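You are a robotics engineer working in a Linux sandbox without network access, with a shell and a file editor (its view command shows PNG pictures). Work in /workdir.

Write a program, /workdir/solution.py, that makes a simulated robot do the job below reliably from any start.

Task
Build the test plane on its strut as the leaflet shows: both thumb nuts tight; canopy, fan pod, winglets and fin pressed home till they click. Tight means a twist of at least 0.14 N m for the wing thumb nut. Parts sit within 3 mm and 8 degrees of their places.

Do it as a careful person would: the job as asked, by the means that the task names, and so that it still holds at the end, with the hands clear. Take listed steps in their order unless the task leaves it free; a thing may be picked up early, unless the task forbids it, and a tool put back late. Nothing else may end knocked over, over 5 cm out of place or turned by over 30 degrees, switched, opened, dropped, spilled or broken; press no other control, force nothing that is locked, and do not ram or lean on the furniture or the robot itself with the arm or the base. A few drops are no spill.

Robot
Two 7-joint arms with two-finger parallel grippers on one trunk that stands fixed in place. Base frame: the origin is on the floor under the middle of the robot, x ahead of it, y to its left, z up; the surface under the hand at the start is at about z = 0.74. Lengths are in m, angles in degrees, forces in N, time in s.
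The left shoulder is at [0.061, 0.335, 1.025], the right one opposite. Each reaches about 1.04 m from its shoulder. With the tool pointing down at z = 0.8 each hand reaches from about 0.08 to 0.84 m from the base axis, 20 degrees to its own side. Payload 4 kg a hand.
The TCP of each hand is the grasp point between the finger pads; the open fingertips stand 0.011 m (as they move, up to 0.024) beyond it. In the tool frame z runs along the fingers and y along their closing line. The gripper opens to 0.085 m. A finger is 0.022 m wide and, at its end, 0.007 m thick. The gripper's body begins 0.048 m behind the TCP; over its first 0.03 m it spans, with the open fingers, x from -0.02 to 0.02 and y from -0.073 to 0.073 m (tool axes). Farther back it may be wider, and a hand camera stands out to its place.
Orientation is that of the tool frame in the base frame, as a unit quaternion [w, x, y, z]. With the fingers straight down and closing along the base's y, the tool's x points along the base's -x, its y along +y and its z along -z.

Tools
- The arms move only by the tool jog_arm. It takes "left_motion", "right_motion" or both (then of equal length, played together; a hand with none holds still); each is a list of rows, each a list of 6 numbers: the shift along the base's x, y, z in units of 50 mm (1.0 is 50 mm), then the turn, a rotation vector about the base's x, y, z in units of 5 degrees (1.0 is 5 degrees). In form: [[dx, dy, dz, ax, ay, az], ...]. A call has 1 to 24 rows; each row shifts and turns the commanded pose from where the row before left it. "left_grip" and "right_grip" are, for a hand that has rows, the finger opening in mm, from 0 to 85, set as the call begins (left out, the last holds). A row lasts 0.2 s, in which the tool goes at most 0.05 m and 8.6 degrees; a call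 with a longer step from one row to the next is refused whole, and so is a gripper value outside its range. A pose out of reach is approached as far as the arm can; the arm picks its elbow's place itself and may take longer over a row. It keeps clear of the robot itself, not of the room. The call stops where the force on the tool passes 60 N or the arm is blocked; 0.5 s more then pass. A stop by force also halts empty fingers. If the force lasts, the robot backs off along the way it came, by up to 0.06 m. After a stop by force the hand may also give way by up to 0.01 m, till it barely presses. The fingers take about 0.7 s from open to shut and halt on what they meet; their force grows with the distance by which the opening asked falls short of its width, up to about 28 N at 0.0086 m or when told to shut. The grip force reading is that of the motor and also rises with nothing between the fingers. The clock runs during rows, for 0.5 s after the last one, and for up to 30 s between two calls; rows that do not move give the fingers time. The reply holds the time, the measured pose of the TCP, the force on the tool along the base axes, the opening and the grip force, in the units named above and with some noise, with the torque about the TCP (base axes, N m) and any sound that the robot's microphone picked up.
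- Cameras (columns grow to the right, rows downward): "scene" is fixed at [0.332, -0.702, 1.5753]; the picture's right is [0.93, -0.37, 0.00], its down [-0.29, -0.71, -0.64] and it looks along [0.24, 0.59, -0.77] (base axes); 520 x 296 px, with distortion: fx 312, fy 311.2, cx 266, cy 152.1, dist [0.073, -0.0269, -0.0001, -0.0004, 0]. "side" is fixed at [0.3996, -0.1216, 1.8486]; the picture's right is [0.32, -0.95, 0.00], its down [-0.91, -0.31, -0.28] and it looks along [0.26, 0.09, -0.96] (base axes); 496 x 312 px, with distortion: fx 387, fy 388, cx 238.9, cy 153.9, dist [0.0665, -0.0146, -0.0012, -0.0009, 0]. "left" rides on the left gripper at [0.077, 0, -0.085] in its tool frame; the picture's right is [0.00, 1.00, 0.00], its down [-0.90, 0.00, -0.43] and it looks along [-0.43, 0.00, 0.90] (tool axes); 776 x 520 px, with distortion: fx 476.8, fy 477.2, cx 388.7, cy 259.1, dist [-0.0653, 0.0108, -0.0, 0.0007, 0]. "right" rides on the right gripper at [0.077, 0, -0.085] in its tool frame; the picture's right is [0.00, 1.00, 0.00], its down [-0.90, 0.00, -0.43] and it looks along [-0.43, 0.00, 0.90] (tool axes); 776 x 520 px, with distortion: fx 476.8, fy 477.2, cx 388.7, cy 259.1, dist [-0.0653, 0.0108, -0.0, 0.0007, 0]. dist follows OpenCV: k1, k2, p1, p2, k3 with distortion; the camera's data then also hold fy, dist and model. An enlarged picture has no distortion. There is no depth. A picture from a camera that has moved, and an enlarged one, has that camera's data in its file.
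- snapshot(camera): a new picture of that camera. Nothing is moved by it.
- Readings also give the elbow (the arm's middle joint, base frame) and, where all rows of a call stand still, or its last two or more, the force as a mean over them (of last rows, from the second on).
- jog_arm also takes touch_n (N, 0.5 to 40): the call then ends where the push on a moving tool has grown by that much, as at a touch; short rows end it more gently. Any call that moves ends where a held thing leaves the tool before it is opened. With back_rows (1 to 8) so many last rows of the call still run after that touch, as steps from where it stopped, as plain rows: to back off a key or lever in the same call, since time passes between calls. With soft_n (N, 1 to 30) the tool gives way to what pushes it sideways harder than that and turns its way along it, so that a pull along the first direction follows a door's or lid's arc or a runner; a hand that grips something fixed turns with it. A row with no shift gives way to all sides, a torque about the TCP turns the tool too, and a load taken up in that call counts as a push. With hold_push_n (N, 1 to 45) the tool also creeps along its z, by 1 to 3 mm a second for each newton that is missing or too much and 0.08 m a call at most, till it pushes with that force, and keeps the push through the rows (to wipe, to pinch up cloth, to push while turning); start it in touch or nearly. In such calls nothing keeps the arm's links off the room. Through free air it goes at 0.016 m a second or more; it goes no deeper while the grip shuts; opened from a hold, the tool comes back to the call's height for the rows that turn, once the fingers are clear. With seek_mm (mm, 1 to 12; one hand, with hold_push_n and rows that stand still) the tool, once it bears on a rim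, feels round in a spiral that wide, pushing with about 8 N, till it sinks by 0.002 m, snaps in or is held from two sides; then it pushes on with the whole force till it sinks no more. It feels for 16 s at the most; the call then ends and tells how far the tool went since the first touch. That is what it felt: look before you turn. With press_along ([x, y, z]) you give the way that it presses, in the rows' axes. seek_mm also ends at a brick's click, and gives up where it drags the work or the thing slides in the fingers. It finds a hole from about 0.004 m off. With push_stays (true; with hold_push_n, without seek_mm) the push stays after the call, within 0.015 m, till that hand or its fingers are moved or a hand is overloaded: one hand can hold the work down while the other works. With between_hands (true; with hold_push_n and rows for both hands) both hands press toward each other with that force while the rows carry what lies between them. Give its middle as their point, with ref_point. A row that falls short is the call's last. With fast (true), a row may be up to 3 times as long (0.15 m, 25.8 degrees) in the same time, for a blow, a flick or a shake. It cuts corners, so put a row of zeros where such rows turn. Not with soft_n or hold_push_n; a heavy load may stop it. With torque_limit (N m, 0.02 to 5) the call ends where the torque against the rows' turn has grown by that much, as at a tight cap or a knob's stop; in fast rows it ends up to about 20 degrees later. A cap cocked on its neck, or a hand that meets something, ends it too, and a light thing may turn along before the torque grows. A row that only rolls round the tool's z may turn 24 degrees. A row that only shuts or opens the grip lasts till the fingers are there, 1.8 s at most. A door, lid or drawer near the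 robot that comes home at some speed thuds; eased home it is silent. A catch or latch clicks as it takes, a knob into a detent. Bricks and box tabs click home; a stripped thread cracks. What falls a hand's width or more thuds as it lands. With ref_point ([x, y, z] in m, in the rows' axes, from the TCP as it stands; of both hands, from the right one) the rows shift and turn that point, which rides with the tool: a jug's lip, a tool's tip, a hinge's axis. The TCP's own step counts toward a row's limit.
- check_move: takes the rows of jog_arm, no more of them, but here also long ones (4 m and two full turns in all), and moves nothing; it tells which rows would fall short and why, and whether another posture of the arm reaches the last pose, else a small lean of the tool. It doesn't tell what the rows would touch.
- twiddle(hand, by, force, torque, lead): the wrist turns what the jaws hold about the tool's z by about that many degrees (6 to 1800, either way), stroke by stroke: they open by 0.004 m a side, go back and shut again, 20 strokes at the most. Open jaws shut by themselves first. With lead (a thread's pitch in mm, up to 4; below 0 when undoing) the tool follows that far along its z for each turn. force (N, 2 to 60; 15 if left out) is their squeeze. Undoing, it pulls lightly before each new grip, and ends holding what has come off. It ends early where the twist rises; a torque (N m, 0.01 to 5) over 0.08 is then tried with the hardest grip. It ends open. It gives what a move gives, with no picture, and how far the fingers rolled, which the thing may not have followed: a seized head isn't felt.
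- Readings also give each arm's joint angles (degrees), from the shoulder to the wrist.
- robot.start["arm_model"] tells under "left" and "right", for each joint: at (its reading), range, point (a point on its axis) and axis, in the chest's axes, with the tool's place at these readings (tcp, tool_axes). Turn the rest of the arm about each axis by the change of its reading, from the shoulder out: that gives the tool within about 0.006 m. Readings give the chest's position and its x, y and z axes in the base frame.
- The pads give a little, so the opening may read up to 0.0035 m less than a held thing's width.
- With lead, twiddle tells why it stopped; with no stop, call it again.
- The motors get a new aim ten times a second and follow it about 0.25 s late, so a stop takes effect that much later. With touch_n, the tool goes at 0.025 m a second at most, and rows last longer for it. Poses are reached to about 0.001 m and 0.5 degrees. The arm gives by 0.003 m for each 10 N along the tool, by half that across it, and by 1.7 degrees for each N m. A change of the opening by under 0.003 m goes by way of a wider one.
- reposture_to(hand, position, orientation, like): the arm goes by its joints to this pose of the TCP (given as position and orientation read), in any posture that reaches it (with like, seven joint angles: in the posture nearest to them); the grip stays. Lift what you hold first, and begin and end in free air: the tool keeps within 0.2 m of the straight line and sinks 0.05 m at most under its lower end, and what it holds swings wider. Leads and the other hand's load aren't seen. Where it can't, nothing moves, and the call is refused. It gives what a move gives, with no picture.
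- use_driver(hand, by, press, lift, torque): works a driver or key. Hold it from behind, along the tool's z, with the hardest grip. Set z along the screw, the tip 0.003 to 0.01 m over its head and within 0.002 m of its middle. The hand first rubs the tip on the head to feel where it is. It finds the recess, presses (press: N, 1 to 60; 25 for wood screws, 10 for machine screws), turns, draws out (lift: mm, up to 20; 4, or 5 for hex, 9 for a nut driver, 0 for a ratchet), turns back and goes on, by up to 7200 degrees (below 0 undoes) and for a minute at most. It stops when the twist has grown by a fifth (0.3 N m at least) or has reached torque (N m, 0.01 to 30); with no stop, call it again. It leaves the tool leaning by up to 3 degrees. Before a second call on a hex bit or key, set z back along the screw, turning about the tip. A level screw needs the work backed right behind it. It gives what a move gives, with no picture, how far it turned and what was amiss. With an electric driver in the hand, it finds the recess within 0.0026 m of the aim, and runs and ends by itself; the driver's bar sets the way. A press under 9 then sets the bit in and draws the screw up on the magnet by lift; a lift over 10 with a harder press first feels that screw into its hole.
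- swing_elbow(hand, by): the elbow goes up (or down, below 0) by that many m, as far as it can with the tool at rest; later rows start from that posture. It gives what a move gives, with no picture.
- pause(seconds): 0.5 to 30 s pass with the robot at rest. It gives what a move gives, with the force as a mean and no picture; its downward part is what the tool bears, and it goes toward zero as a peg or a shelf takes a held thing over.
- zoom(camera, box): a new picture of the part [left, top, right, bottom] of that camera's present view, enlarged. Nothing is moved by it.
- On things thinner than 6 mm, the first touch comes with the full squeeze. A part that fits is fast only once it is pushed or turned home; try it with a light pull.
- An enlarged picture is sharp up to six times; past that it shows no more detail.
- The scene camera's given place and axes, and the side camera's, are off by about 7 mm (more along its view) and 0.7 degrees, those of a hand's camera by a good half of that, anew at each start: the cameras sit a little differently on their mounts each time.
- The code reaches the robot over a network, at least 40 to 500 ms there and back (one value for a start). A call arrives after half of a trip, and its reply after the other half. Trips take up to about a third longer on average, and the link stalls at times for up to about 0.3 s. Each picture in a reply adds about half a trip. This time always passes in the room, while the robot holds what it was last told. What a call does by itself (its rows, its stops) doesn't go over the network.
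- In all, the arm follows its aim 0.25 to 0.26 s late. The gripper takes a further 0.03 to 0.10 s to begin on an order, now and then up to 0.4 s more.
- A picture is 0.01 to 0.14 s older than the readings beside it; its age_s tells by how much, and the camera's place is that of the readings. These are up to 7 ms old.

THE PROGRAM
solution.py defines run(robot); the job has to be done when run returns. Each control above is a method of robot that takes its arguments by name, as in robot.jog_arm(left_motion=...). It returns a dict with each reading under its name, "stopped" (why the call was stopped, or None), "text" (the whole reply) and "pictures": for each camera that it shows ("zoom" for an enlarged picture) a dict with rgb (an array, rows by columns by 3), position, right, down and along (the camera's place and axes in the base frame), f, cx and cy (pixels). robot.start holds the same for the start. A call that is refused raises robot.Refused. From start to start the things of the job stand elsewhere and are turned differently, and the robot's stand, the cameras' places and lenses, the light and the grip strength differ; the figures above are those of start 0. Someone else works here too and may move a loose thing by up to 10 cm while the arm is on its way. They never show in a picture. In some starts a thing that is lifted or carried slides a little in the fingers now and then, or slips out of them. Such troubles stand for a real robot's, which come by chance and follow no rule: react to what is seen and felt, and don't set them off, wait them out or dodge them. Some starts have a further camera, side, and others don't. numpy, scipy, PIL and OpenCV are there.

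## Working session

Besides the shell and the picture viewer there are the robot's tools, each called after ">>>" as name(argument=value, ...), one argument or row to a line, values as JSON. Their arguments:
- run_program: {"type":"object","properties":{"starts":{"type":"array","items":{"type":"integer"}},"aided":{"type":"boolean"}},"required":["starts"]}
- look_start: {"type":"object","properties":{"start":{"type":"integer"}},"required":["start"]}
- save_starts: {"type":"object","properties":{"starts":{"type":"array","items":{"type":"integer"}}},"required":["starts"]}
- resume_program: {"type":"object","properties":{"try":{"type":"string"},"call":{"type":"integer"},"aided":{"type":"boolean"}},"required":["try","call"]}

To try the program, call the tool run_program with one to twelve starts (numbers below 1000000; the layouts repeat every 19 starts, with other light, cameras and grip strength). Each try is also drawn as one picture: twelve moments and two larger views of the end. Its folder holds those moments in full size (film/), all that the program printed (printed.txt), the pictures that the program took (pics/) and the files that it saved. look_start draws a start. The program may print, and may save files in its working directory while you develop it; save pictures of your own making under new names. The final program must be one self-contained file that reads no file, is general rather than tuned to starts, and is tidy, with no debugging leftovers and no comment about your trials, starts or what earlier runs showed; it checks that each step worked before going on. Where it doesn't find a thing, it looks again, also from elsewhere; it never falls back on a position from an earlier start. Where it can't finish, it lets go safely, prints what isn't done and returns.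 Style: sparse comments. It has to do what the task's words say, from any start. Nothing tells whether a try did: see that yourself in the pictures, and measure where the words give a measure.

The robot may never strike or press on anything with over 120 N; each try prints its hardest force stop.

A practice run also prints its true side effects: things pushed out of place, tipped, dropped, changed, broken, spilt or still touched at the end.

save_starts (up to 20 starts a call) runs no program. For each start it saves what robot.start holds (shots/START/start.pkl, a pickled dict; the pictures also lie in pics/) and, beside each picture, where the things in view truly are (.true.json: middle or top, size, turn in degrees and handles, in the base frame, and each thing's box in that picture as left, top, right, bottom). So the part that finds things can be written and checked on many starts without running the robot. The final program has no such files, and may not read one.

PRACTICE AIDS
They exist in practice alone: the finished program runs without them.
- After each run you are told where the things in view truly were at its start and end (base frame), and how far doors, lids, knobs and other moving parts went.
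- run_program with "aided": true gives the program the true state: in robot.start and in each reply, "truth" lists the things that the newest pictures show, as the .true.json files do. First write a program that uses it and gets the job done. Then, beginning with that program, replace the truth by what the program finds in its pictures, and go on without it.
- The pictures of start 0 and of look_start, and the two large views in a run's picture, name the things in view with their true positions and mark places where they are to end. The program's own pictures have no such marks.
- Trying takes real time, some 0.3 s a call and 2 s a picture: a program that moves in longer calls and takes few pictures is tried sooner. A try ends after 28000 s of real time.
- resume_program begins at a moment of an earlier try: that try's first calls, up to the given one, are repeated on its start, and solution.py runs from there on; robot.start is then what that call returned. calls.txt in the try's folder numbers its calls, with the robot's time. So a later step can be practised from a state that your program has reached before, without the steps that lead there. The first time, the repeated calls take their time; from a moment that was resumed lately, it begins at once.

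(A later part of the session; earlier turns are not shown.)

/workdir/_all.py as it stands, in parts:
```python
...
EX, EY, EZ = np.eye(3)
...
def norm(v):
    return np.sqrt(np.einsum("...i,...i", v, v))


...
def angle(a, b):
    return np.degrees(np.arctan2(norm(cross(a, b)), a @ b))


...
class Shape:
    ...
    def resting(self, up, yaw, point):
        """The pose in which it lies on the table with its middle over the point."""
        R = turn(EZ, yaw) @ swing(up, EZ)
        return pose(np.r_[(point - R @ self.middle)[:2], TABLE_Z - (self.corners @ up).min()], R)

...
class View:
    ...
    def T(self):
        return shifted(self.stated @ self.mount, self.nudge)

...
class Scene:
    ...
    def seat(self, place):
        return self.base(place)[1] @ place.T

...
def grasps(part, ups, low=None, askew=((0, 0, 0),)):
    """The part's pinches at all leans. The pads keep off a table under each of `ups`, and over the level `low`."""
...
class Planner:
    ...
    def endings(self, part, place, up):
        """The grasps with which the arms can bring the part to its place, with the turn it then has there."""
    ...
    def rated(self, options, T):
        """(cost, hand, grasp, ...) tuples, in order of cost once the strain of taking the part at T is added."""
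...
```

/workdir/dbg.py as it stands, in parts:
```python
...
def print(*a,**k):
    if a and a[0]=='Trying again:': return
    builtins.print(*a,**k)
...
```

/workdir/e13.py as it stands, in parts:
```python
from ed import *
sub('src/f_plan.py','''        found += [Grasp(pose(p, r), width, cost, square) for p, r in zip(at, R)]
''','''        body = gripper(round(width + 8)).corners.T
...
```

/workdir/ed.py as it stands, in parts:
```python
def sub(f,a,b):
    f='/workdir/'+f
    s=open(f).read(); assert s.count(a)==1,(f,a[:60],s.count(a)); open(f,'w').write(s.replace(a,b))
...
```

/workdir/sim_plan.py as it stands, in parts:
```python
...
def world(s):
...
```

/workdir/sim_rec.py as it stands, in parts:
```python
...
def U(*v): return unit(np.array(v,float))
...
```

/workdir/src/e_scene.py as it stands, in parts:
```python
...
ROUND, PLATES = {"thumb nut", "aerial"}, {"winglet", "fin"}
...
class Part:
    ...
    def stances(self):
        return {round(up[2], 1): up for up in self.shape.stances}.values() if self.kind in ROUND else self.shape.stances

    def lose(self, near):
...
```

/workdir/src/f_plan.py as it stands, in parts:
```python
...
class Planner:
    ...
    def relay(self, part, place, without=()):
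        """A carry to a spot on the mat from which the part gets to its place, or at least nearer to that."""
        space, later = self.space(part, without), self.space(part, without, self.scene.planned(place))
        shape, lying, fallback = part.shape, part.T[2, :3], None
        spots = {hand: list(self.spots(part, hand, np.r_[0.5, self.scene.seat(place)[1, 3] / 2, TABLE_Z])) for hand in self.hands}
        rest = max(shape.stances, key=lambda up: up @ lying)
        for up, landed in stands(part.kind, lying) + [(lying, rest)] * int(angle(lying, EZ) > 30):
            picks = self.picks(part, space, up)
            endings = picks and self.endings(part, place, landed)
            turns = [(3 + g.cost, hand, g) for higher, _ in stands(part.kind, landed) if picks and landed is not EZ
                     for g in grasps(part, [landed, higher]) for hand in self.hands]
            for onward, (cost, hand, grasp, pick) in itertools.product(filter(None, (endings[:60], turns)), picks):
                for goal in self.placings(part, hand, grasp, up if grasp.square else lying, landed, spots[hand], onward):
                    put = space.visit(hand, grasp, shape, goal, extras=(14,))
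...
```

```bash
cd /workdir && cat src/d_hand.py src/e_scene.py | tail -c +29001; cat sim_rec.py allplan.sh mk.sh ed.py
```

```text
."""
        shape, step = part.shape, 10 if part.shape.radius > 0.06 else 20
        centre = np.vstack([piece.skin for piece in shape.pieces if piece.colour == shape.colour]).mean(0)
        sights = self.sights(part, [view.coarse(point, shape.radius / 25) for view in views], point[2])
        lying = [shape.resting(up, yaw, point) for up in part.stances for yaw in range(0, 360, step // 2)]
        lying = [shifted(T, (point - apply(T, centre)) * [1, 1, 0]) for T in lying]
        lying = [T for T in lying if abs(apply(T, centre)[2] - point[2]) < 6 * MM + 0.3 * shape.radius]
        loose = [pose(point - R @ centre, R) for R in attitudes(step)]
        depths = [TABLE_Z - apply(T, shape.corners)[:, 2].min() for T in loose]
        loose = [shifted(T, EZ * max(depth, 0)) for T, depth in zip(loose, depths) if depth < 4 * MM + 0.3 * shape.radius]
        found = [], []
        for poses, best in zip((lying, loose), found):
            for score, T in sorted(((likeness(sights, shape, T, False)[0], T) for T in poses), key=lambda guess: -guess[0])[:150]:
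                if len(best) < 12 and all(turning(part.kind, T, other @ twin) > 25 for _, other in best for twin in twins(part.kind)):
                    best.append((score, T))
        return found

    def identify(self, part, point, views):
        """Settles how the part lies near the point from two close views, if a pose fits them."""
        shape, others, fits = part.shape, self.things([part]), []
        seen = self.sightings(part, *(self.rays(part, view) for view in views))
        point = next((other for other in seen if norm(other - point) < 0.025 + shape.radius / 2), point)
        sights = self.sights(part, [view.coarse(point, shape.radius / 50) for view in views], point[2])
        reaches = [max(shape.radius / MM * share, 2) for share in (0.25, 0.2, 0.14, 0.1, 0.06, 0.03)] + [1.5, 1, 0.7]
        props = np.vstack([apply(T, other.skin) for other, T in others])

        def attempt(T, lying, least=0.45):
            if likeness(sights, shape, T, False)[0] > least:
                fit = fit_edges(views, shape, T, ON_TABLE if lying else FALLEN, reaches, others)
                sunk = max(TABLE_Z - 1.5 * MM - apply(fit.T, shape.corners)[:, 2].min(), 0)
                propped = part.kind == "fan pod" or shape.distance(apply(inv(fit.T), props)) < 4 * MM
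                merit = fit.score + likeness(sights, shape, fit.T, False)[0] - 50 * sunk
                fits.append((merit - (0 if lying else 0.06 if propped else 0.2), fit))

        def best():
            return max(fits, key=lambda rated: rated[0])

        for guesses, lying in zip(self.guesses(part, point, views), (True, False)):
            for _, T in guesses:
                attempt(T, lying, 0.2)
        merit = 0
        while fits and best()[0] > max(merit + 0.04, 0.7):
            merit, fit = best()
            for R in [*Rotation.create_group("O").as_matrix(), *(turn(axis, 20) for axis in np.r_[np.eye(3), -np.eye(3)])]:
                attempt(fit.T @ turned(pose(), R, shape.middle), False)
            T = best()[1].T
            for up in [max(shape.stances, key=lambda up: up @ T[2, :3]), *part.stances]:
                attempt(shape.landed(T, up), True)
        if merit > 1.15 and best()[1].score > 0.55:
            T = max((best()[1].T @ twin for twin in twins(part.kind)), key=lambda T: T[2, 2])
            if part.kind in ROUND:
                T = T @ pose(R=turn(EZ, heading(T[2, :3])))
            self.settle(part, T, views)
from sim_plan import *
def U(*v): return unit(np.array(v,float))
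CASES={'nose weight':[U(1,0,0)],'battery':[U(0,1,0),U(1,0,0),U(0,0,-1)],'receiver':[U(1,0,0),U(0,1,0),U(0,0,-1)],'servo':[U(0,1,0),U(1,0,.3),U(-.5,0,-1)],
'canopy':[U(0,1,0),U(0,0,-1)],'thumb nut':[U(1,0,0),U(0,0,-1)],'winglet':[U(0,1,0),U(0,-1,0)],'fan pod':[U(0,.9,.42),U(1,0,0),U(0,0,-1)],'aerial':[U(1,0,-.06)],'fin':[U(0,1,0),U(0,-1,0)]}
def settle_up(kind,up):
    return up
def trial(kind,up,rng):
    s=rng.integers(19); sc,hands=world(s); pl=Planner(sc,hands)
    places=[p for p in sc.places if p.kind==kind]; place=places[rng.integers(len(places))]
    for q in sc.places:
        p=[p for p in sc.parts if p.kind==q.kind and not p.mounted][0]
        if q is place: break
        p.T=sc.seat(q); p.mounted=True; sc.filled[q]=p
    for o in sc.parts:
        if o.kind==kind and o is not p and not o.mounted: o.T=None
    room=sc.floor.room(sc.things([p]))
    while True:
        u=rng.random(); pt=p.centre*u+sc.seat(place)[:3,3]*(1-u)+rng.normal(0,0.06,3)
        if room[sc.floor.cell(pt)]>p.shape.radius*0.8: break
    p.T=p.shape.resting(up,rng.random()*360,pt); p.depth=0; out=[]
    for k in range(6):
        c=pl.choose(place)
        if not c: return 'FAIL',f'{s} {np.round(pt[:2],2)} '+'|'.join(out)
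        q,m=c; out.append((q.kind+' ')*(q is not p)+tell(m,q)); 
        if m.offset is not None and m.place is place: return k+1,'|'.join(out)
        q.T=q.shape.landed(m.landing,settle_up(q.kind,m.landing[2,:3])) if m.offset is None else m.landing; q.depth=0 if m.offset is None else RACK_DEPTH
    return 'LOOP',f'{s} {np.round(pt[:2],2)} '+'|'.join(out)
if __name__=='__main__':
  Move.place=property(lambda m:PL[0]) if not hasattr(Move,'place') and 'place' not in Move.__init__.__code__.co_varnames else None
  PL=[None]; _ch=Planner.choose
  def ch(s,place): PL[0]=place; return _ch(s,place)
  Planner.choose=ch
  if Move.place is None: del Move.place
  n=int(sys.argv[2]); verbose=len(sys.argv)>3
  for kind in sys.argv[1].split(','):
    for up in CASES[kind]:
        rng=np.random.default_rng(1); t0=time.time(); r=[trial(kind,up,rng) for _ in range(n)]
        print(kind,np.round(up,1),[a for a,_ in r],f'{(time.time()-t0)/n:.0f}s',flush=True)
        for a,b in r:
            if verbose or isinstance(a,str): print('    ',a,b)
python3 -c "import dev"
timeout 560 python3 sim_plan.py 0,1,2,3,4,5,6,7,8 > /tmp/a.txt 2>&1 &
timeout 560 python3 sim_plan.py 9,10,11,12,13,14,15,16,17,18 > /tmp/b.txt 2>&1; wait; cat /tmp/a.txt /tmp/b.txt
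#!/bin/bash
# mk.sh [RESUME expr] [STOP_AT expr] [extra files]
cd /workdir; r=${1:-None}; s=${2:-None}; shift; shift; (cat src/*.py dbg.py; echo "RESUME=$r; STOP_AT=$s"; cat /dev/null "$@") > solution.py; python3 -c "import solution"; python3 -m pyflakes solution.py 2>/dev/null | head; date
def sub(f,a,b):
    f='/workdir/'+f
    s=open(f).read(); assert s.count(a)==1,(f,a[:60],s.count(a)); open(f,'w').write(s.replace(a,b))
def cut(f,a,z,b):
    """replace from a up to (not including) z"""
    f='/workdir/'+f
    s=open(f).read(); assert s.count(a)==1,(f,a[:60],s.count(a)); i=s.index(a); j=s.index(z,i+1) if z else len(s); open(f,'w').write(s[:i]+b+s[j:])
```

```bash
cd /workdir && cat src/c_vision.py dbg.py party.py sim_plan.py
```

```text
# ------------------------------------------------------------------ vision

# Log ratios red/green and green/blue against the mat, with their spreads.
COLOURS = {"mat": (0, 0, 0.07, 0.06), "white": (0.33, 0.02, 0.06, 0.05), "dark": (0.3, -0.03, 0.07, 0.06),
           "wood": (0.4, 0.21, 0.05, 0.06), "navy": (0.12, -0.3, 0.14, 0.08), "green": (-0.33, 0.32, 0.17, 0.09),
           "red": (1.35, 0.09, 0.3, 0.09), "orange": (0.98, 0.62, 0.14, 0.16), "yellow": (0.45, 0.85, 0.13, 0.24)}
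CODE = {name: i for i, name in enumerate(COLOURS)}
ALIKE = np.eye(len(COLOURS))
ALIKE[CODE["navy"], CODE["dark"]] = ALIKE[CODE["white"], CODE["dark"]] = ALIKE[CODE["wood"], CODE["white"]] = 0.4
KIN = [{"dark", "navy"}, {"red", "orange"}, {"orange", "yellow"}, {"green"}, {"white", "wood"}]
BLANK = 255


class View:
    """A picture with its camera; `mount` is the correction to the camera's stated pose."""

    def __init__(self, picture, mount, blockers=()):
        axes = np.array([picture["right"], picture["down"], picture["along"]]).T
        self.stated = pose(picture["position"], Rotation.from_matrix(axes).as_matrix())
        self.f = np.array([picture["f"], picture.get("fy", picture["f"])])
        self.c = np.array([picture["cx"], picture["cy"]])
        self.dist = np.array(picture.get("dist", np.zeros(5)), float)
        self.rgb = picture["rgb"]
        self.size = np.array(self.rgb.shape[1::-1])
        self.mount, self.blockers = mount, list(blockers)
        self.nudge = np.zeros(3)
        self._tones = {}

    @property
    def T(self):
        return shifted(self.stated @ self.mount, self.nudge)

    def coarse(self, point, pixel):
        """The view scaled down so that a pixel spans that length at the point."""
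        n = max(1, int(pixel * self.f[0] / norm(point - self.T[:3, 3])))
        view = copy.copy(self)
        view.colours = self.colours[::n, ::n]
        view.f, view.c, view.size = self.f / n, self.c / n, np.array(view.colours.shape[::-1])
        return view

    def project(self, points):
        q = apply(inv(self.T), points)
        n = q[..., :2] / np.maximum(q[..., 2:], 1e-3)
        x, y = np.clip(n[..., 0], -2, 2), np.clip(n[..., 1], -2, 2)
        k1, k2, p1, p2 = self.dist[:4]
        r2 = x * x + y * y
        k = 1 + k1 * np.minimum(r2, 1.5) + k2 * np.minimum(r2, 1.5) ** 2
        return np.stack([x * k + 2 * p1 * x * y + p2 * (r2 + 2 * x * x),
                         y * k + 2 * p2 * x * y + p1 * (r2 + 2 * y * y)], -1) * self.f + self.c

    def on_level(self, pixels, z):
        K = np.array([[self.f[0], 0, self.c[0]], [0, self.f[1], self.c[1]], [0, 0, 1]])
        n = cv2.undistortPoints(np.array(pixels, float).reshape(-1, 1, 2), K, self.dist)[:, 0]
        T = self.T
        rays = np.c_[n, np.ones(len(n))] @ T[:3, :3].T
        return T[:3, 3] + rays * ((z - T[2, 3]) / np.minimum(rays[:, 2], -1e-3))[:, None]

    def inside(self, pixels, border=2):
        return np.all((pixels >= border) & (pixels < self.size - 1 - border), axis=-1)

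    def hidden(self, points, others=()):
        hidden = ~self.inside(self.project(points))
        for shape, T in self.blockers + list(others):
            back = inv(T)
            hidden |= shape.hides(apply(back, points), apply(back, self.T[:3, 3]), 0.3 * MM)
        return hidden

    def tones(self, blur):
        """Log brightness and two colour contrasts, which shadows change little."""
        if blur not in self._tones:
            logs = np.log(cv2.GaussianBlur(self.rgb.astype(np.float32), (0, 0), blur) + 40)
            mix = np.array([[0.33, 0.33, 0.33], [1.0, -1.0, 0], [0.5, 0.5, -1.0]], np.float32)
            self._tones[blur] = logs @ mix.T
        return self._tones[blur]

    def colours(self):
        logs = np.log(cv2.GaussianBlur(self.rgb.astype(np.float32), (0, 0), 0.6) + 8)
        teal = (logs[..., 1] - logs[..., 0] > 0.15) & (np.abs(logs[..., 1] - logs[..., 2]) < 0.22)
        logs -= np.median(logs[teal], axis=0) if teal.mean() > 0.02 else np.log([85, 120, 118])
        a, b = logs[..., 0] - logs[..., 1], logs[..., 1] - logs[..., 2]
        codes = np.argmin([((a - a0) / sa) ** 2 + ((b - b0) / sb) ** 2 + 2 * np.log(sa * sb)
                           for a0, b0, sa, sb in COLOURS.values()], axis=0).astype(np.uint8)
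        light = logs.mean(2)
        plain = (codes == CODE["white"]) | (codes == CODE["dark"]) | ((codes == CODE["mat"]) & (light < -1.15))
        codes[plain] = np.where(light > 0, CODE["white"], CODE["dark"])[plain]
        return codes

    def paint(self, shape, T, canvas, origin=0):
        """Draws the shape's solids in their colour codes, the nearer over the farther."""
        eye = apply(inv(T), self.T[:3, 3])
        pixels = (8 * (self.project(apply(T, shape.corners)) - origin)).astype(np.int32)
        pieces = zip(shape.solids, np.split(pixels, np.cumsum([len(s.corners) for s in shape.solids])))
        for solid, corners in sorted(pieces, key=lambda piece: -norm(piece[0].corners.mean(0) - eye)):
            cv2.fillConvexPoly(canvas, cv2.convexHull(corners), CODE[solid.colour], shift=3)
        return canvas

    def uncovered(self, others):
        """The pixels that are hidden neither by the fingers nor by the other things."""
        canvas = np.full(self.size[::-1], BLANK, np.uint8)
        for shape, T in self.blockers:
            self.paint(shape, T, canvas)
        canvas = cv2.erode(canvas, np.ones((7, 7)))
        for shape, T in others:
            if apply(inv(self.T), T[:3, 3])[2] > 0:
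                self.paint(shape, T, canvas)
        return cv2.erode(canvas, np.ones((5, 5))) == BLANK

    def patch(self, shape, T, free):
        """The shape drawn, the picture's colours and the free pixels, cut out with a border; and the cut's corner."""
        pixels = self.project(apply(T, shape.corners))
        border = int(6 * MM * self.f[0] / norm(T[:3, 3] - self.T[:3, 3])) + 1
        x0, y0 = low = np.clip(pixels.min(0) - border, 0, self.size).astype(int)
        x1, y1 = np.clip(pixels.max(0) + border + 1, 0, self.size).astype(int)
        drawn = np.full((y1 - y0, x1 - x0), BLANK, np.uint8)
        if drawn.size:
            self.paint(shape, T, drawn, low)
        return drawn, self.colours[y0:y1, x0:x1], free[y0:y1, x0:x1], low, border


def likeness(sights, shape, T, on_mat=True):
    """How well the colours in (view, free pixels) pairs agree with the shape, 0 to 1, and the area seen of it."""
    odd = np.full(len(COLOURS), 0.5 * on_mat)
    odd[[CODE[s.colour] for s in shape.solids]], odd[CODE["mat"]] = on_mat, 0
    right, area, spilt = np.zeros(len(COLOURS)), np.zeros(len(COLOURS)), 0
    for view, free in sights:
        drawn, colours, free, _, border = view.patch(shape, T, free)
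        inner = (drawn != BLANK) & free
        if inner.any():
            around = cv2.blur((drawn != BLANK).astype(np.float32), (2 * border - 1,) * 2) > 0.001
            pixel = (norm(T[:3, 3] - view.T[:3, 3]) / view.f[0]) ** 2
            right += np.bincount(drawn[inner], ALIKE[drawn[inner], colours[inner]], len(COLOURS)) * pixel
            area += np.bincount(drawn[inner], None, len(COLOURS)) * pixel
            spilt += odd[colours[around & free & ~inner]].sum() * pixel
    worst = np.min((right + 15 * MM ** 2) / (0.4 * area + 15 * MM ** 2), initial=1) if on_mat else 1
    return worst * right.sum() / (area.sum() + spilt + 20 * MM ** 2), area.sum()


def blobs(view, free, colours, height, on_mat=True):
    """Connected patches of the colours: their areas, and their middles on the level of `height`."""
    mask = (np.isin(view.colours, [CODE[c] for c in colours]) & free).astype(np.uint8)
    mask = cv2.morphologyEx(cv2.morphologyEx(mask, cv2.MORPH_CLOSE, np.ones((3, 3))), cv2.MORPH_OPEN, np.ones((3, 3)))
    count, labels, stats, middles = cv2.connectedComponentsWithStats(mask)
    rim = cv2.dilate(labels.astype(np.float32), np.ones((9, 9))).astype(int) * (free & (labels == 0))
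    green = np.bincount(rim[view.colours == CODE["mat"]], None, count) / (np.bincount(rim.ravel(), None, count) + 1)
    points = view.on_level(middles.clip(0, view.size), height)
    areas = stats[:, cv2.CC_STAT_AREA] * (norm(points - view.T[:3, 3]) / view.f[0]) ** 2
    return [(areas[i], points[i]) for i in range(1, count) if green[i] > 0.45 or not on_mat]


def onto_blob(view, free, shape, T, colours, point):
    """Slides the shape over the table until what is visible of its colours has its middle at the point."""
    for _ in range(3):
        drawn, _, clear, origin, _ = view.patch(shape, T, free)
        rows, columns = np.nonzero(np.isin(drawn, [CODE[c] for c in colours]) & clear)
        if not len(rows):
            break
        shift = point - view.on_level(origin + [columns.mean(), rows.mean()], point[2])[0]
        T = shifted(T, shift)
        if norm(shift) < 3 * MM:
            break
    return T


def find_edges(view, shape, T, reach, others=()):
    """For the shape's visible edge points: the picture's edge nearest to each, across the edge."""
    eye = view.T[:3, 3]
    seen = shape.seen_edges(apply(inv(T), eye))
    seen = seen[~view.hidden(apply(T, shape.at[seen]), others)]
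    at, along = apply(T, shape.at[seen]), shape.along[seen] @ T[:3, :3].T
    pixels = view.project(at)
    tangent = view.project(at + 0.1 * MM * along) - pixels
    scale = view.f[0] / norm(apply(T, shape.middle) - eye)
    keep = norm(tangent) > 0.025 * MM * scale
    seen, at, pixels, tangent = seen[keep], at[keep], pixels[keep], unit(tangent[keep])
    if len(at) < 3:
        return None
    normal = tangent[:, ::-1] * [1, -1]
    span = max(reach * scale, 2.0)
    blur = 0.7 if span < 8 else 1.2 if span < 20 else 2.4
    step = max(0.5, span / 16)
    offsets = np.arange(-int(span / step) - 2, int(span / step) + 3) * step
    profile = 0
    for slide in (-1.5, 0, 1.5):
        grid = ((pixels + slide * blur * tangent)[:, None] + offsets[:, None] * normal[:, None]).astype(np.float32)
        profile = profile + cv2.remap(view.tones(blur), grid[..., 0], grid[..., 1], cv2.INTER_LINEAR,
                                      borderMode=cv2.BORDER_REPLICATE) / 3
    slope = norm(profile[:, 2:] - profile[:, :-2]) / (2 * step) * blur
    before, middle, after = slope[:, :-2], slope[:, 1:-1], slope[:, 2:]
    offsets = offsets[2:-2]
    merit = np.where((middle >= before) & (middle > after), np.sqrt(middle), 0) * np.exp(-0.7 * (offsets / span) ** 2)
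    best = np.arange(len(at)), merit.argmax(1)
    bend = before[best] - 2 * middle[best] + after[best]
    offset = offsets[best[1]] + step * np.clip(0.5 * (before[best] - after[best]) / np.minimum(bend, -1e-9), -1, 1)
    strength = np.where(merit[best] > 0, np.clip((middle[best] - 0.006) / 0.03, 0, 1), 0)
    return dict(seen=seen, at=at, pixels=pixels, normal=normal, offset=offset, strength=strength, scale=scale)


class Fit:
    def __init__(self, T, score, count, spread):
        self.T, self.score, self.count, self.spread = T, score, count, spread


def fit_edges(views, shape, T, slack, reaches, others=(), mount_slack=None, nudge=0.0):
    """Moves the shape onto the edges in the views. `slack` holds, column by column, the shifts and turns
    (m, rad) that may be expected. With `mount_slack`, the camera's mount is fitted as well."""
    slack = np.diag(slack) if np.ndim(slack) == 1 else slack
    k = slack.shape[1]
    total = np.zeros(k + 6 + 3 * len(views))
    for reach in reaches:
        found = [find_edges(v, shape, T, reach * MM, others) for v in views]
        centre = apply(T, shape.middle)
        rows = []
        for i, (view, e) in enumerate(zip(views, found)):
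            if e is None:
                continue
            C = view.T
            J = np.stack([((view.project(e["at"] + 1e-4 * a) - e["pixels"]) * e["normal"]).sum(1) for a in np.eye(3)], 1)
            J /= 1e-4 * e["scale"]
            A = np.zeros((len(J), len(total)))
            A[:, :k] = np.c_[J, np.cross(e["at"] - centre, J)] @ slack
            if mount_slack is not None:
                A[:, k:k + 6] = -np.c_[J @ C[:3, :3], np.cross(e["at"] - C[:3, 3], J) @ C[:3, :3]] * mount_slack
            A[:, k + 6 + 3 * i:k + 9 + 3 * i] = -J * nudge
            rows.append(np.c_[A, e["offset"] / e["scale"], e["strength"]])
        if not rows:
            return Fit(T, 0.0, 0, np.inf)
        rows = np.vstack(rows)
        A, r, strength = rows[:, :-2], rows[:, -2], rows[:, -1]
        step = np.zeros(len(total))
        for width in np.array([0.8, 0.5, 0.35, 0.3, 0.3]) * reach * MM:
            w = strength / (1 + ((r - A @ step) / width) ** 2) ** 2 / max(2 * width, 0.6 * MM) ** 2
            H = A.T @ (A * w[:, None]) + np.eye(len(total))
            step = np.linalg.solve(H, A.T @ (w * r) - total)
        total += step
        move = slack @ step[:k]
        T = shifted(turned(T, turn(move[3:], np.degrees(1)), centre), move[:3])
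        if mount_slack is not None:
            move = step[k:k + 6] * mount_slack
            views[0].mount[:] = views[0].mount @ pose(move[:3], turn(move[3:], np.degrees(1)))
        for i, view in enumerate(views):
            view.nudge = view.nudge + nudge * step[k + 6 + 3 * i:k + 9 + 3 * i]
    score = np.mean(np.minimum(1, 2 * strength) * np.exp(-0.5 * ((r - A @ step) / (0.4 * MM)) ** 2))
    spread = np.sqrt(np.diag(slack @ np.linalg.inv(H)[:k, :k] @ slack.T))
    return Fit(T, score, len(r), spread)


# ======== development only
import pickle, os, time, glob, sys, traceback
from PIL import Image
def desc(T): return f"{np.round(T[:3,3]*1000,1)} {np.round(Rotation.from_matrix(T[:3,:3]).as_euler('ZYX',degrees=True),1)}"
np.set_printoptions(suppress=True,linewidth=200)
FAILS=collections.Counter(); MOST_FAILS=3; LOG=None; TRUTH=[None]; NC=[0]; NP=[0]; TT=[0]
def log(*a): print(*a,file=LOG,flush=True)
class Wrap:
    def __init__(s,r): s.r=r; s.start=r.start; s.Refused=r.Refused
    def __getattr__(s,n):
        f=getattr(s.r,n)
        def g(**k):
            try: r=f(**k)
            except s.Refused as e: log('!! REFUSED',n,k if n!='jog_arm' else '',e); raise
            NC[0]+=1
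            if n in('snapshot','zoom'): TRUTH[0]=r.get('truth'); return r
            side=k.get('hand') or ('left' if 'left_motion' in k else 'right'); TT[0]=r['t']
            ex=[l for l in r['text'].split('\n') if not l.startswith(('left_','right_','chest','t:','left j','right j'))]
            ex=[l.replace('the commanded pose is now the measured one','').replace("the commanded pose now lies on the row's line, as far along as the tool got",'').replace('the force on the tool changed by as much as was asked','TOUCH') for l in ex]
            o={a:(len(b) if 'motion' in a else np.round(b,2).tolist() if a!='hand' else '') for a,b in k.items() if a not in('like','orientation','position','hand')}
            w,x,y,z=r[side+'_orientation']; R=Rotation.from_quat([x,y,z,w]).as_matrix()
            log(f"#{NC[0]} t{r['t']:.0f} {n[:4]} {side[0]}",' '.join(f"{a.split('_')[-1] if a.startswith(side) else a}={b}" for a,b in o.items()),'->',np.round(np.array(r[side+'_position'])*1000,1),f"tilt{angle(R[:,2],-EZ):.0f}",'F',r[side+'_ft_force'],f"w{r[side+'_grip_width']*1000:.1f}",'J',np.round(r[side+'_joint angles'])[[2,6]],*ex)
            return r
        return g
_picture=Hand.picture
def picture(self,target=None,radius=0.0):
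    v=_picture(self,target,radius); NP[0]+=1; v.name=f'v{NC[0]:03d}'
    Image.fromarray(v.rgb).save(v.name+'.jpg',quality=93)
    pickle.dump(dict(position=v.stated[:3,3],right=v.stated[:3,0],down=v.stated[:3,1],along=v.stated[:3,2],f=v.f[0],fy=v.f[1],cx=v.c[0],cy=v.c[1],dist=v.dist,mount=v.mount.copy(),tool=self.at,opening=self.opening,side=self.side,truth=TRUTH[0]),open(v.name+'.pk','wb'))
    log(f'#{NC[0]} picture',v.name,'zoom' if target is not None else 'wide'); return v
Hand.picture=picture
_fit=fit_edges; FITS=[]
def kind_of(shape): return next((k for k,s in SHAPES.items() if s is shape),'fuselage' if shape is FUSELAGE else 'rack' if shape is RACK else 'joined')
def fit_edges(views,shape,T,*a,**k):
    f=_fit(views,shape,T,*a,**k); who=[sys._getframe(i).f_code.co_name for i in (1,2,3)]
    if who[0]=='<genexpr>' and who[1]=='in_hand' or who[0] in('rated','attempt'): return f
    if 'recognise' not in who and 'find_rack' not in who:
        d=inv(T)@f.T
        log('   fit',who[who[0]=='refit'],kind_of(shape),f'score {f.score:.2f} n{f.count}','moved',np.round(d[:3,3]*1000,1),np.round(rotvec(d[:3,:3]),1))
        FITS.append((views[0].name,kind_of(shape),T,f.T,who[who[0]=='refit'])); pickle.dump(FITS,open('fits.pk','wb'))
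    return f
_like=likeness
def likeness(*a,**k):
    r=_like(*a,**k)
    if sys._getframe(1).f_code.co_name in('check','in_place','find_racked'): log('   alike',round(r[0],2),round(r[1]/MM**2))
    return r
_rec=Scene.recognise
def recognise(self,part,views,*a,**k):
    t=time.process_time(); r=_rec(self,part,views,*a,**k); log('  recognise',part.kind,len(views),a,k,part.T is not None and desc(part.T),f'{time.process_time()-t:.1f}s'); return r
Scene.recognise=recognise
_sg=Scene.sightings
def sightings(self,part,rays,earlier):
    r=_sg(self,part,rays,earlier); log('  sightings',part.kind,len(rays),len(earlier),[np.round(p*1000).tolist() for p in r[:4]],'true',truth_of(part.kind,part.last_seen if part.last_seen is not None else EZ)); return r
Scene.sightings=sightings
_gu=Scene.guesses
def guesses(self,part,point,views):
    t=time.process_time(); r=_gu(self,part,point,views); log('  guesses',np.round(point*1000),[[round(float(s),2) for s,_ in x[:2]] for x in r],f'{time.process_time()-t:.1f}s'); return r
Scene.guesses=guesses
_id=Scene.identify
def identify(self,part,point,views):
    t=time.process_time(); _id(self,part,point,views); t=time.process_time()-t; ok=part.T is not None; gs=[pose(point-part.shape.middle)]; T=part.T if ok else gs[0]
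    pickle.dump(dict(kind=part.kind,index=self.parts.index(part),point=point,guesses=gs,views=[v.name for v in views],T=part.T,things=[(kind_of(s),P) for s,P in self.things([part])]),open(f'ident{NC[0]:03d}.pk','wb'))
    f=_fit(views,part.shape,T,np.full(6,1e-6),[0.7],self.things([part])); c=apply(T,part.shape.middle)
    log('== FOUND' if ok else '!! NOT IDENTIFIED',part.kind,np.round(c*1000,1),'up',np.round(T[2,:3],2),f'tilt {angle(T[:3,2],EZ):.0f} score {f.score:.2f} alike {_like(self.sights(part,views,c[2]),part.shape,T,False)[0]:.2f} {t:.1f}s','true',truth_of(part.kind,c))
Scene.identify=identify
_ft=Builder.find_top
def find_top(self,part):
    _ft(self,part); log('== TOP',part.studied,np.round(part.T[2,:3],2),truth_of(part.kind,part.centre))
Builder.find_top=find_top
_fin=Builder.finish
def finish(self,part,place,*a,**k):
    r=_fin(self,part,place,*a,**k); log('== DONE' if r else '!! NOT DONE',part.kind); return r
Builder.finish=finish
_pr=Builder.press
def press(self,point): log('== PRESS'); return _pr(self,point)
Builder.press=press
_shift=Builder.shift
def shift(self,part,place,move):
    t=lambda w:f"{angle(w.poses[0][:3,2],-EZ):.0f}"
    log('== MOVE',part.kind,move.hand.side,'relay' if move.offset is None else 'mount',f'w{move.grasp.width:.0f} sq{move.grasp.square} tilt {t(move.pick[0])}/{t(move.put[0])} cost {move.cost:.1f} from',desc(part.T),'to',desc(move.goal))
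    try: return _shift(self,part,place,move)
    except Trouble as e: log('!! TROUBLE',e); raise
Builder.shift=shift
_ver=Builder.sits
def sits(self,part,place,*a,**k):
    r=_ver(self,part,place,*a,**k)
    log('== SITS' if r else '!! NOT SITS',part.kind,part.T is not None and desc(inv(self.scene.seat(place))@part.T),truth_of(part.kind,self.scene.seat(place)[:3,3])); return r
Builder.sits=sits
TRUE_NAMES={'battery':'flight battery','servo':'tail servo','wing':'main wing','fin':'tail fin','thumb nut':'wing thumb nut'}
def truth_of(kind,near):
    ts=[t for t in TRUTH[0] or [] if t['name']==TRUE_NAMES.get(kind,kind)]
    if not ts: return None
    t=min(ts,key=lambda t:norm(np.array(t['centre'])-near)); return t['centre'],t['yaw'],t['tilt']
_inh=Builder.in_hand
def in_hand(self,hand,part,view,*a):
    hold=part.hold; h=_inh(self,hand,part,view,*a); d=h@inv(hold); c=apply(hold,part.shape.middle); slid=abs((apply(d,c)-c)[2])>0.6*MM or (norm(rotvec(d[:3,:3]))>3.5)
    t=truth_of(part.kind,apply(hand.at,c)); e=t and (np.round((apply(inv(hand.at),np.array(t[0])-hand.offset)-c)*1000,1).tolist(),t[2],round(angle((hand.at@hold)[:3,2],EZ)))
    log('   hold',part.kind,'!! SLID' if slid else '',np.round((apply(d,c)-c)*1000,1),np.round(rotvec(d[:3,:3]),1),'true',e)
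    FITS.append((view.name,part.kind,hand.at@hold,hand.at@h,'in_hand'))
    return h
Builder.in_hand=in_hand
def save(b):
    sc=b.scene; ix=lambda p:sc.parts.index(p)
    pickle.dump(dict(plane=sc.plane,rack=sc.rack,floor=(sc.floor.bare,sc.floor.top.astype(np.float16)),parts=[{k:v for k,v in p.__dict__.items() if k not in('shape','views')} for p in sc.parts],filled={sc.places.index(pl):ix(p) for pl,p in sc.filled.items()},tight=[sc.places.index(p) for p in b.tight],hands=[(h.mount,h.offset,h.aim) for h in b.hands],traces=[(kind_of(s),T) for s,T in sc.traces]),open(f'state{NC[0]:03d}.pk','wb'))
    log('-- state',NC[0])
_step=Builder.step
def step(self,place):
    if STOP_AT and place.kind==STOP_AT: raise SystemExit
    save(self)
    try: return _step(self,place)
    except Trouble as e:
        log('!! step',e); FAILS[place]+=1+2*('not to be found' in str(e))
        if FAILS[place]>=MOST_FAILS: give_up(self,place)
        raise
Builder.step=step
def give_up(b,place): raise SystemExit
_tighten=Builder.tighten
def tighten(self,place):
    save(self); log('== TIGHTEN')
    try: return _tighten(self,place)
    except Trouble as e:
        log('!! tighten',e); FAILS[place]+=1
        if FAILS[place]>=MOST_FAILS: raise SystemExit
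        raise
Builder.tighten=tighten
def restore(b,path):
    d=pickle.load(open(path,'rb')); sc=b.scene=Scene(d['plane'],leaflet()); sc.rack=d['rack']
    sc.floor=Floor([],[]); sc.floor.bare=d['floor'][0]; sc.floor.top=np.where(d['floor'][1]<0.745,TABLE_Z,d['floor'][1].astype(float))
    for p,x in zip(sc.parts,d['parts']): p.__dict__.update(x)
    sc.filled={sc.places[i]:sc.parts[j] for i,j in d['filled'].items()}; b.tight={sc.places[i] for i in d['tight']}
    sc.traces=[(SHAPES[k],T) for k,T in d['traces']]
    for h,(m,o,a) in zip(b.hands,d['hands']): h.mount[:]=m; h.offset=o; h.take(h.reply); h.aim=h.at
    b.planner=Planner(sc,b.hands); b.map_floor=lambda:None
import builtins
def print(*a,**k):
    if a and a[0]=='Trying again:': return
    builtins.print(*a,**k)
_run=run; _init=Hand.__init__
def run(robot):
    global LOG
    LOG=open('log.txt','w'); robot=Wrap(robot)
    if RESUME:
        folder,call=RESUME; NC[0]=call
        st=pickle.load(open(f"/workdir/shots/{int(folder.split('start')[1])%19}/start.pkl",'rb'))
        Hand.__init__=lambda s,r,side,start:_init(s,r,side,st)
        Builder.survey=lambda b:restore(b,f'/workdir/runs/{folder}/state{call:03d}.pk')
    try: _run(robot)
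    except SystemExit: print('stopped on purpose')
    except Exception: log(traceback.format_exc()); print(traceback.format_exc()[-600:])
    print('sim time',TT[0],'calls',NC[0],'pictures',NP[0],'cpu',round(time.process_time()))
import random
MOST_FAILS=4; DROPPED=set(); CUR=[None]; SKIP={'wing','tailplane'}
_sh2=Builder.shift
def shift(self,part,place,move):
    CUR[0]=part if move.offset is not None or part.kind==place.kind else None
    return _sh2(self,part,place,move)
Builder.shift=shift
_carry=Builder.carry
def carry(self,hand,width,way_in,way_out=()):
    p=CUR[0]
    if p is not None and p not in DROPPED and p.kind not in SKIP and not p.fell and len(way_out):
        DROPPED.add(p); start,end=hand.overhead(way_out[-1]),hand.overhead(way_in[0]); route=hand.crossing(start,end)
        k=int(random.Random(int(hand.at[0,3]*1e4)).random()*max(len(route)-3,1))
        hand.follow([(T,15*MM) for T in way_out]+[(start,35*MM)]+[(T,48*MM) for T in route[:k]],rest=0)
        hand.follow([(T,48*MM) for T in route[k:k+3]],grip=width+8,rest=0)
        log('== DROP',p.kind,desc(hand.at)); raise Dropped('party')
    return _carry(self,hand,width,way_in,way_out)
Builder.carry=carry
def give_up(b,place):
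    log('!! GIVE UP',place.kind)
    if place.kind in SKIP: raise SystemExit
    p=[p for p in b.scene.parts if p.kind==place.kind and not p.mounted]; p=([q for q in p if q.fell] or p)[0]
    if p.T is None: p.T=pose([2,2,0])
    b.scene.fill(place,p); b.tight.add(place)
Builder.tighten=lambda b,place:b.tight.add(place)
from dev import *
class FakeRobot:
    def __init__(s,start): s.start=start
def fake_floor(F):
    fl=Floor([],[]); P=apply(inv(F),fl.points)/MM; x,y=P[...,0],P[...,1]
    mat=(np.abs(y)<405)&(x<580)&(x>-900)
    taken=~mat|((np.abs(x)<205)&(y<-200))
    for cx,cy,a,b in((268,87,24,7),(268,-87,24,7),(359,41,17,5),(359,-41,17,5)): taken|=(np.abs(x-cx)<a)&(np.abs(y-cy)<b)
    taken|=(x<-645)&(np.abs(y)<120)
    fl.bare=~taken&(fl.points[...,0]>0.3); fl.raise_over(taken); return fl
def world(s):
    parts,F=true_things(s); st=pk(f'shots/{s}/start.pkl'); robot=FakeRobot(st)
    hands=[Hand(robot,side,st) for side in('left','right')]
    sc=Scene(F,leaflet()); sc.floor=fake_floor(F); sc.rack=F@pose([-0.276,0.04,-0.08])
    for p,(_,slot) in zip(sc.parts[-4:],RACK_SLOTS): p.T=sc.rack@slot; p.depth=RACK_DEPTH
    if s==5: parts.append(('thumb nut',pose([0.718,0.188,0.74]),0))
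    for n,T,tl in parts:
        p=[p for p in sc.parts if p.kind==n and p.T is None]
        if not p: continue
        if tl>0:
            T=turned(T,turn(T[:3,1],tl*{(2,'tailplane'):-1}.get((s,n),1)),apply(T,p[0].shape.middle)); T=shifted(T,EZ*max(0,0.74-apply(T,p[0].shape.corners)[:,2].min()))
        else: T=shifted(T,EZ*((0.74 if T[2,3]<0.748 else 0.754)-T[2,3]))
        p[0].T=T
    return sc,hands
def tell(m,part): 
    t=lambda w:f"{angle(w.poses[0][:3,2],-EZ):.0f}"
    return f"{m.hand.side[0]}{'' if m.offset is not None else '>relay'} w{m.grasp.width:.0f} {t(m.pick[0])}/{t(m.put[0])}"+(f" roll{angle(m.offset[:3,2],EZ):.0f}" if m.offset is not None and m.offset[2,2]<0.9999 else '')+f" c{m.cost:.1f}"+('*' if len(m.pick[1].poses)>2 else '')
def play(sc,hands):
    pl=Planner(sc,hands); out=[]
    for place in sc.places:
        for k in range(6):
            c=pl.choose(place)
            if not c: out.append(place.kind.upper()+' FAIL'); break
            p,m=c
            if m.cost>1.5 or m.offset is None: out.append(p.kind+' '+tell(m,p)+('' if m.grasp.square else ' skew'))
            p.T=m.landing
            if m.offset is not None: break
        if not c or m.offset is None: p=[p for p in sc.parts if p.kind==place.kind and not p.mounted][0]
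        p.T=sc.seat(place); p.mounted=True; sc.filled[place]=p
    return ' | '.join(out)
if __name__=='__main__':
  for s in map(int,sys.argv[1].split(',')) if len(sys.argv)>1 else range(19):
    t0=time.time(); out=play(*world(s)); print(s,f'{time.time()-t0:.0f}s',out,flush=True)
```

```bash
cd /workdir && cat dev.py | head -60; cat > t1.py <<'E'
from sim_rec import *
rng=np.random.default_rng(1)
sc,hands=world(3); pl=Planner(sc,hands)
for kind,up in (('aerial',U(1,0,-.06)),('thumb nut',U(1,0,0))):
    place=[p for p in sc.places if p.kind==kind][0]
    p=[p for p in sc.parts if p.kind==kind][0]
    print(kind,[np.round(u,2) for u in p.shape.stances][:6],[np.round(u,2) for u in p.stances])
    for q in sc.places:
        if q is place: break
        o=[p for p in sc.parts if p.kind==q.kind and not p.mounted][0]
        o.T=sc.seat(q); o.mounted=True; sc.filled[q]=o
    p.T=p.shape.resting(up,30,np.array([0.5,0,0.74])); p.depth=0
    g=grasps(p,[p.T[2,:3]],place.low); print(len(g),[ (round(angle(x.T[:3,2],-EZ)),round(angle(x.T[:3,2],-up))) for x in g])
    e=pl.endings(p,place,p.T[2,:3]); print(len(e),len(pl.rated(e,p.T)))
E
python3 t1.py
```

```text
import os; os.environ['OMP_NUM_THREADS']=os.environ['OPENBLAS_NUM_THREADS']='1'
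import glob,pickle,sys,time
from PIL import Image, ImageDraw
def load(upto='z'):
    g={}
    src=''.join(open(f).read() for f in sorted(glob.glob('/workdir/src/*.py')) if f.split('/')[-1][0]<=upto)
    (not os.path.exists('/workdir/_all.py') or open('/workdir/_all.py').read()!=src) and open('/workdir/_all.py','w').write(src)
load()
from _all import *
def pk(f): return pickle.load(open(f,'rb'))
def overlay(view,items,crop=True,size=600,others=(),gain=1.3):
    pts=[]
    for shape,T in items:
        s=shape.seen_edges(apply(inv(T),view.T[:3,3])); X=apply(T,shape.at[s]); X=X[~view.hidden(X,others)]
        pts.append(view.project(X))
    pts=np.vstack(pts)
    if crop and len(pts): lo=np.maximum(pts.min(0)-12,0).astype(int); hi=np.minimum(pts.max(0)+12,view.size).astype(int)
    else: lo=np.zeros(2,int); hi=view.size
    sc=size/max(hi-lo)
    im=Image.fromarray(np.clip(view.rgb[lo[1]:hi[1],lo[0]:hi[0]]*float(gain),0,255).astype(np.uint8)).resize(tuple(((hi-lo)*sc).astype(int)),Image.BICUBIC)
    d=ImageDraw.Draw(im)
    for p in (pts-lo+0.5)*sc-0.5: d.rectangle([p[0]-0.5,p[1]-0.5,p[0]+0.5,p[1]+0.5],fill=(255,0,255))
    return im
def stack(ims,out='/workdir/pics/m.png',cols=3):
    W=max(i.width for i in ims); rows=[ims[i:i+cols] for i in range(0,len(ims),cols)]
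    im=Image.new('RGB',(max(sum(i.width for i in r) for r in rows),sum(max(i.height for i in r) for r in rows))); y=0
    for r in rows:
        x=0
        for i in r: im.paste(i,(x,y)); x+=i.width
        y+=max(i.height for i in r)
    im.save(out)
def desc(T): return f"{np.round(T[:3,3]*1000,2)} ypr {np.round(Rotation.from_matrix(T[:3,:3]).as_euler('ZYX',degrees=True),2)}"
def rect(view,T,ra,rb,res=0.1,grid=5,gain=1.3):
    """picture rectified on the xy plane of pose T (mm)"""
    A=np.arange(ra[0],ra[1],res); B=np.arange(rb[1],rb[0],-res)
    X=np.stack(np.broadcast_arrays(A[None,:],B[:,None],0.),-1)*MM
    uv=view.project(apply(T,X)).astype(np.float32)
    im=Image.fromarray(np.clip(cv2.remap(view.rgb,uv[...,0],uv[...,1],cv2.INTER_CUBIC)*gain,0,255).astype(np.uint8))
    d=ImageDraw.Draw(im)
    for g in np.arange(np.ceil(ra[0]/grid),ra[1]/grid)*grid:
        x=(g-ra[0])/res; d.text((x-3,0),f'{g:.0f}',fill=(255,255,0))
        for h in np.arange(np.ceil(rb[0]/grid),rb[1]/grid)*grid:
            y=(rb[1]-h)/res; d.line([x-2,y,x+2,y],fill=(255,0,255)); d.line([x,y-2,x,y+2],fill=(255,0,255))
    for h in np.arange(np.ceil(rb[0]/grid),rb[1]/grid)*grid: d.text((0,(rb[1]-h)/res-5),f'{h:.0f}',fill=(255,255,0))
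    return im
def fit_dims(build,P,groups,reach=1.0,free=None,prior=1.5):
    """one Gauss-Newton step on the dimensions P; groups: (views,T)"""
    from scipy.spatial import cKDTree
    shape=build(**P); keys=[k for k in P if free is None or k in free]
    D=[]
    for k in keys:
        s2=build(**{**P,k:P[k]+0.02})
        key=lambda s:np.c_[s.at*1000,3*np.abs(s.along),2*(s.n1+s.n2)]
        j=cKDTree(key(s2)).query(key(shape))[1]
        d=(s2.at[j]-shape.at); d-=s2.along[j]*(d*s2.along[j]).sum(1)[:,None]; d/=0.02
        d[norm(d)>3*MM]=0; D.append(d)
    rows=[]; n=len(keys); ng=len(groups)
    for gi,(views,T,slack) in enumerate(groups):
        for v in views:
            e=find_edges(v,shape,T,reach*MM)
aerial [array([0., 0., 1.]), array([ 0.99,  0.16, -0.07]), array([ 0.16,  0.99, -0.07]), array([-0.16, -0.99, -0.07]), array([ 0.89,  0.45, -0.07]), array([ 0.45,  0.89, -0.07])] [array([0., 0., 1.]), array([ 0.16, -0.99, -0.07]), array([ 0., -0., -1.])]
15 [(30, 63), (35, 58), (40, 53), (45, 48), (45, 48), (50, 43), (50, 43), (55, 38), (55, 38), (60, 33), (60, 33), (65, 28), (65, 28), (70, 23), (70, 23)]
102 6
thumb nut [array([0., 0., 1.]), array([ 0., -0., -1.]), array([ 0.68, -0.11,  0.72]), array([-0.11, -0.68,  0.72]), array([-0.11,  0.68,  0.72]), array([-0.68,  0.11,  0.72])] [array([0., 0., 1.]), array([ 0., -0., -1.]), array([ 0.56, -0.43,  0.71]), array([-0.92,  0.38,  0.  ])]Traceback (most recent call last):
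  File "/workdir/t1.py", line 10, in <module>
    o=[p for p in sc.parts if p.kind==q.kind and not p.mounted][0]
      ~~~~~~~~~~~~~~~~~~~~~~~~~~~~~~~~~~~~~~~~~~~~~~~~~~~~~~~~~^^^
IndexError: list index out of range
```

```bash
cd /workdir && python3 - <<'E'
from ed import *
sub('src/e_scene.py','''        return {round(up[2], 1): up for up in self.shape.stances}.values() if self.kind in ROUND else self.shape.stances
''','''        if self.kind in ROUND:
            return {round(up[2], 1): np.r_[norm(up[:2]), 0, up[2]] for up in self.shape.stances}.values()
        return self.shape.stances
''')
sub('src/e_scene.py','''max(shape.stances, key=lambda up: up @ T[2, :3])''','''max(shape.stances, key=lambda up: up @ T[2, :3])''')
sub('src/f_plan.py','''rest = max(shape.stances, key=lambda up: up @ lying)''','''rest = max(part.stances, key=lambda up: up @ lying)''')
E
python3 -c "import dev"; (timeout 500 python3 sim_rec.py "aerial,thumb nut" 5 v > /tmp/a.txt 2>&1 &  timeout 500 python3 sim_rec.py "winglet,fin" 5 v > /tmp/b.txt 2>&1; wait; cat /tmp/a.txt /tmp/b.txt)
```

```text
aerial [ 1.   0.  -0.1] [2, 2, 2, 2, 2] 1s
     2 r>relay w10 2/2 c2.0|r w10 49/45 c2.0
     2 r>relay w10 2/2 c2.8*|r w10 24/70 c2.3
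     2 r>relay w8 15/15 c4.0|r w10 49/45 c2.0
     2 r>relay w10 3/3 c2.5*|r w10 49/45 c2.0
     2 r>relay w10 3/3 c2.3|r w10 49/45 c2.0
thumb nut [1. 0. 0.] [2, 2, 2, 3, 2] 3s
     2 l>relay w16 35/35 c5.2|l w20 50/40 c1.8
     2 r>relay w20 0/0 c1.8|r w20 50/40 c1.8
     2 l>relay w18 40/40 c4.9|l w20 45/45 c1.8
     3 l>relay w15 33/33 c12.3|l>relay w20 0/0 c1.9|r w20 50/40 c1.9
     2 r>relay w20 33/33 c5.2|l w20 50/40 c1.8
thumb nut [ 0.  0. -1.] [3, 4, 'LOOP', 'FAIL', 'LOOP'] 8s
     3 l>relay w20 25/25 c4.3|r>relay w20 50/40 c4.1|l w20 50/40 c1.8
     4 r>relay w20 0/0 c3.5|l>relay w20 45/45 c4.9|l>relay w20 0/0 c0.3|r w20 5/5 c0.3
     LOOP 18 [0.7  0.11] l>relay w20 20/20 c4.3|r>relay w20 0/0 c3.5|r>relay w20 0/0 c3.5|r>relay w20 0/0 c3.5|r>relay w20 0/0 c3.5|r>relay w20 0/0 c3.5
     FAIL 5 [0.73 0.13] 
     LOOP 8 [ 0.68 -0.01] r>relay w19 31/31 c6.0|r>relay w20 0/0 c3.5|r>relay w20 0/0 c3.5|r>relay w20 0/0 c3.5|r>relay w20 0/0 c3.5|r>relay w20 0/0 c3.5
winglet [0. 1. 0.] ['LOOP', 'FAIL', 'FAIL', 1, 2] 2s
     LOOP 8 [ 0.68 -0.3 ] r>relay w22 0/0 c9.7|l>relay w22 0/0 c9.8|l>relay w22 0/0 c9.7|l>relay w22 0/0 c9.8|l>relay w22 0/0 c9.7|l>relay w22 0/0 c9.8
     FAIL 5 [ 0.63 -0.01] 
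     FAIL 15 [ 0.71 -0.14] 
     1 r w22 40/54 c2.6
     2 r>relay w22 10/10 c3.8|l w22 30/63 c2.7
winglet [ 0. -1.  0.] ['LOOP', 'FAIL', 'FAIL', 'LOOP', 'LOOP'] 3s
     LOOP 8 [ 0.68 -0.3 ] r>relay w22 0/0 c5.3|r>relay w22 0/0 c5.4|r>relay w22 0/0 c5.4|r>relay w22 0/0 c5.4|r>relay w22 0/0 c5.4|r>relay w22 0/0 c5.4
     FAIL 5 [ 0.63 -0.01] 
     FAIL 15 [ 0.71 -0.14] 
     LOOP 9 [ 0.47 -0.25] r>relay w22 0/0 c5.3|l>relay w22 0/0 c5.3|l>relay w22 0/0 c5.3|l>relay w22 0/0 c5.3|l>relay w22 0/0 c5.3|l>relay w22 0/0 c5.3
     LOOP 13 [ 0.78 -0.24] r>relay w25 10/10 c5.7|l>relay w22 0/0 c5.3|l>relay w22 0/0 c5.3|l>relay w22 0/0 c5.3|l>relay w22 0/0 c5.3|l>relay w22 0/0 c5.3
fin [0. 1. 0.] [2, 1, 2, 2, 'FAIL'] 1s
     2 r>relay w29 0/0 c3.6|l w29 50/42 c2.9
     1 l w29 45/47 c2.7
     2 r>relay w29 0/0 c3.5|l w29 45/47 c2.8
     2 r>relay w29 0/0 c3.9|l w29 30/61 c2.8
     FAIL 0 [ 0.61 -0.11] 
fin [ 0. -1.  0.] [2, 'LOOP', 3, 2, 'FAIL'] 1s
     2 r>relay w29 50/62 c5.1|l w29 55/38 c2.8
     LOOP 9 [ 0.67 -0.25] r>relay w29 0/0 c5.2|r>relay w29 0/0 c5.2|r>relay w29 0/0 c5.2|r>relay w29 0/0 c5.2|r>relay w29 0/0 c5.2|r>relay w29 0/0 c5.2
     3 r>relay w29 0/0 c5.2|r>relay w29 45/66 c5.0|l w29 45/47 c2.8
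     2 r>relay w29 50/62 c5.2|l w29 20/71 c2.9
     FAIL 0 [ 0.61 -0.11] 
```

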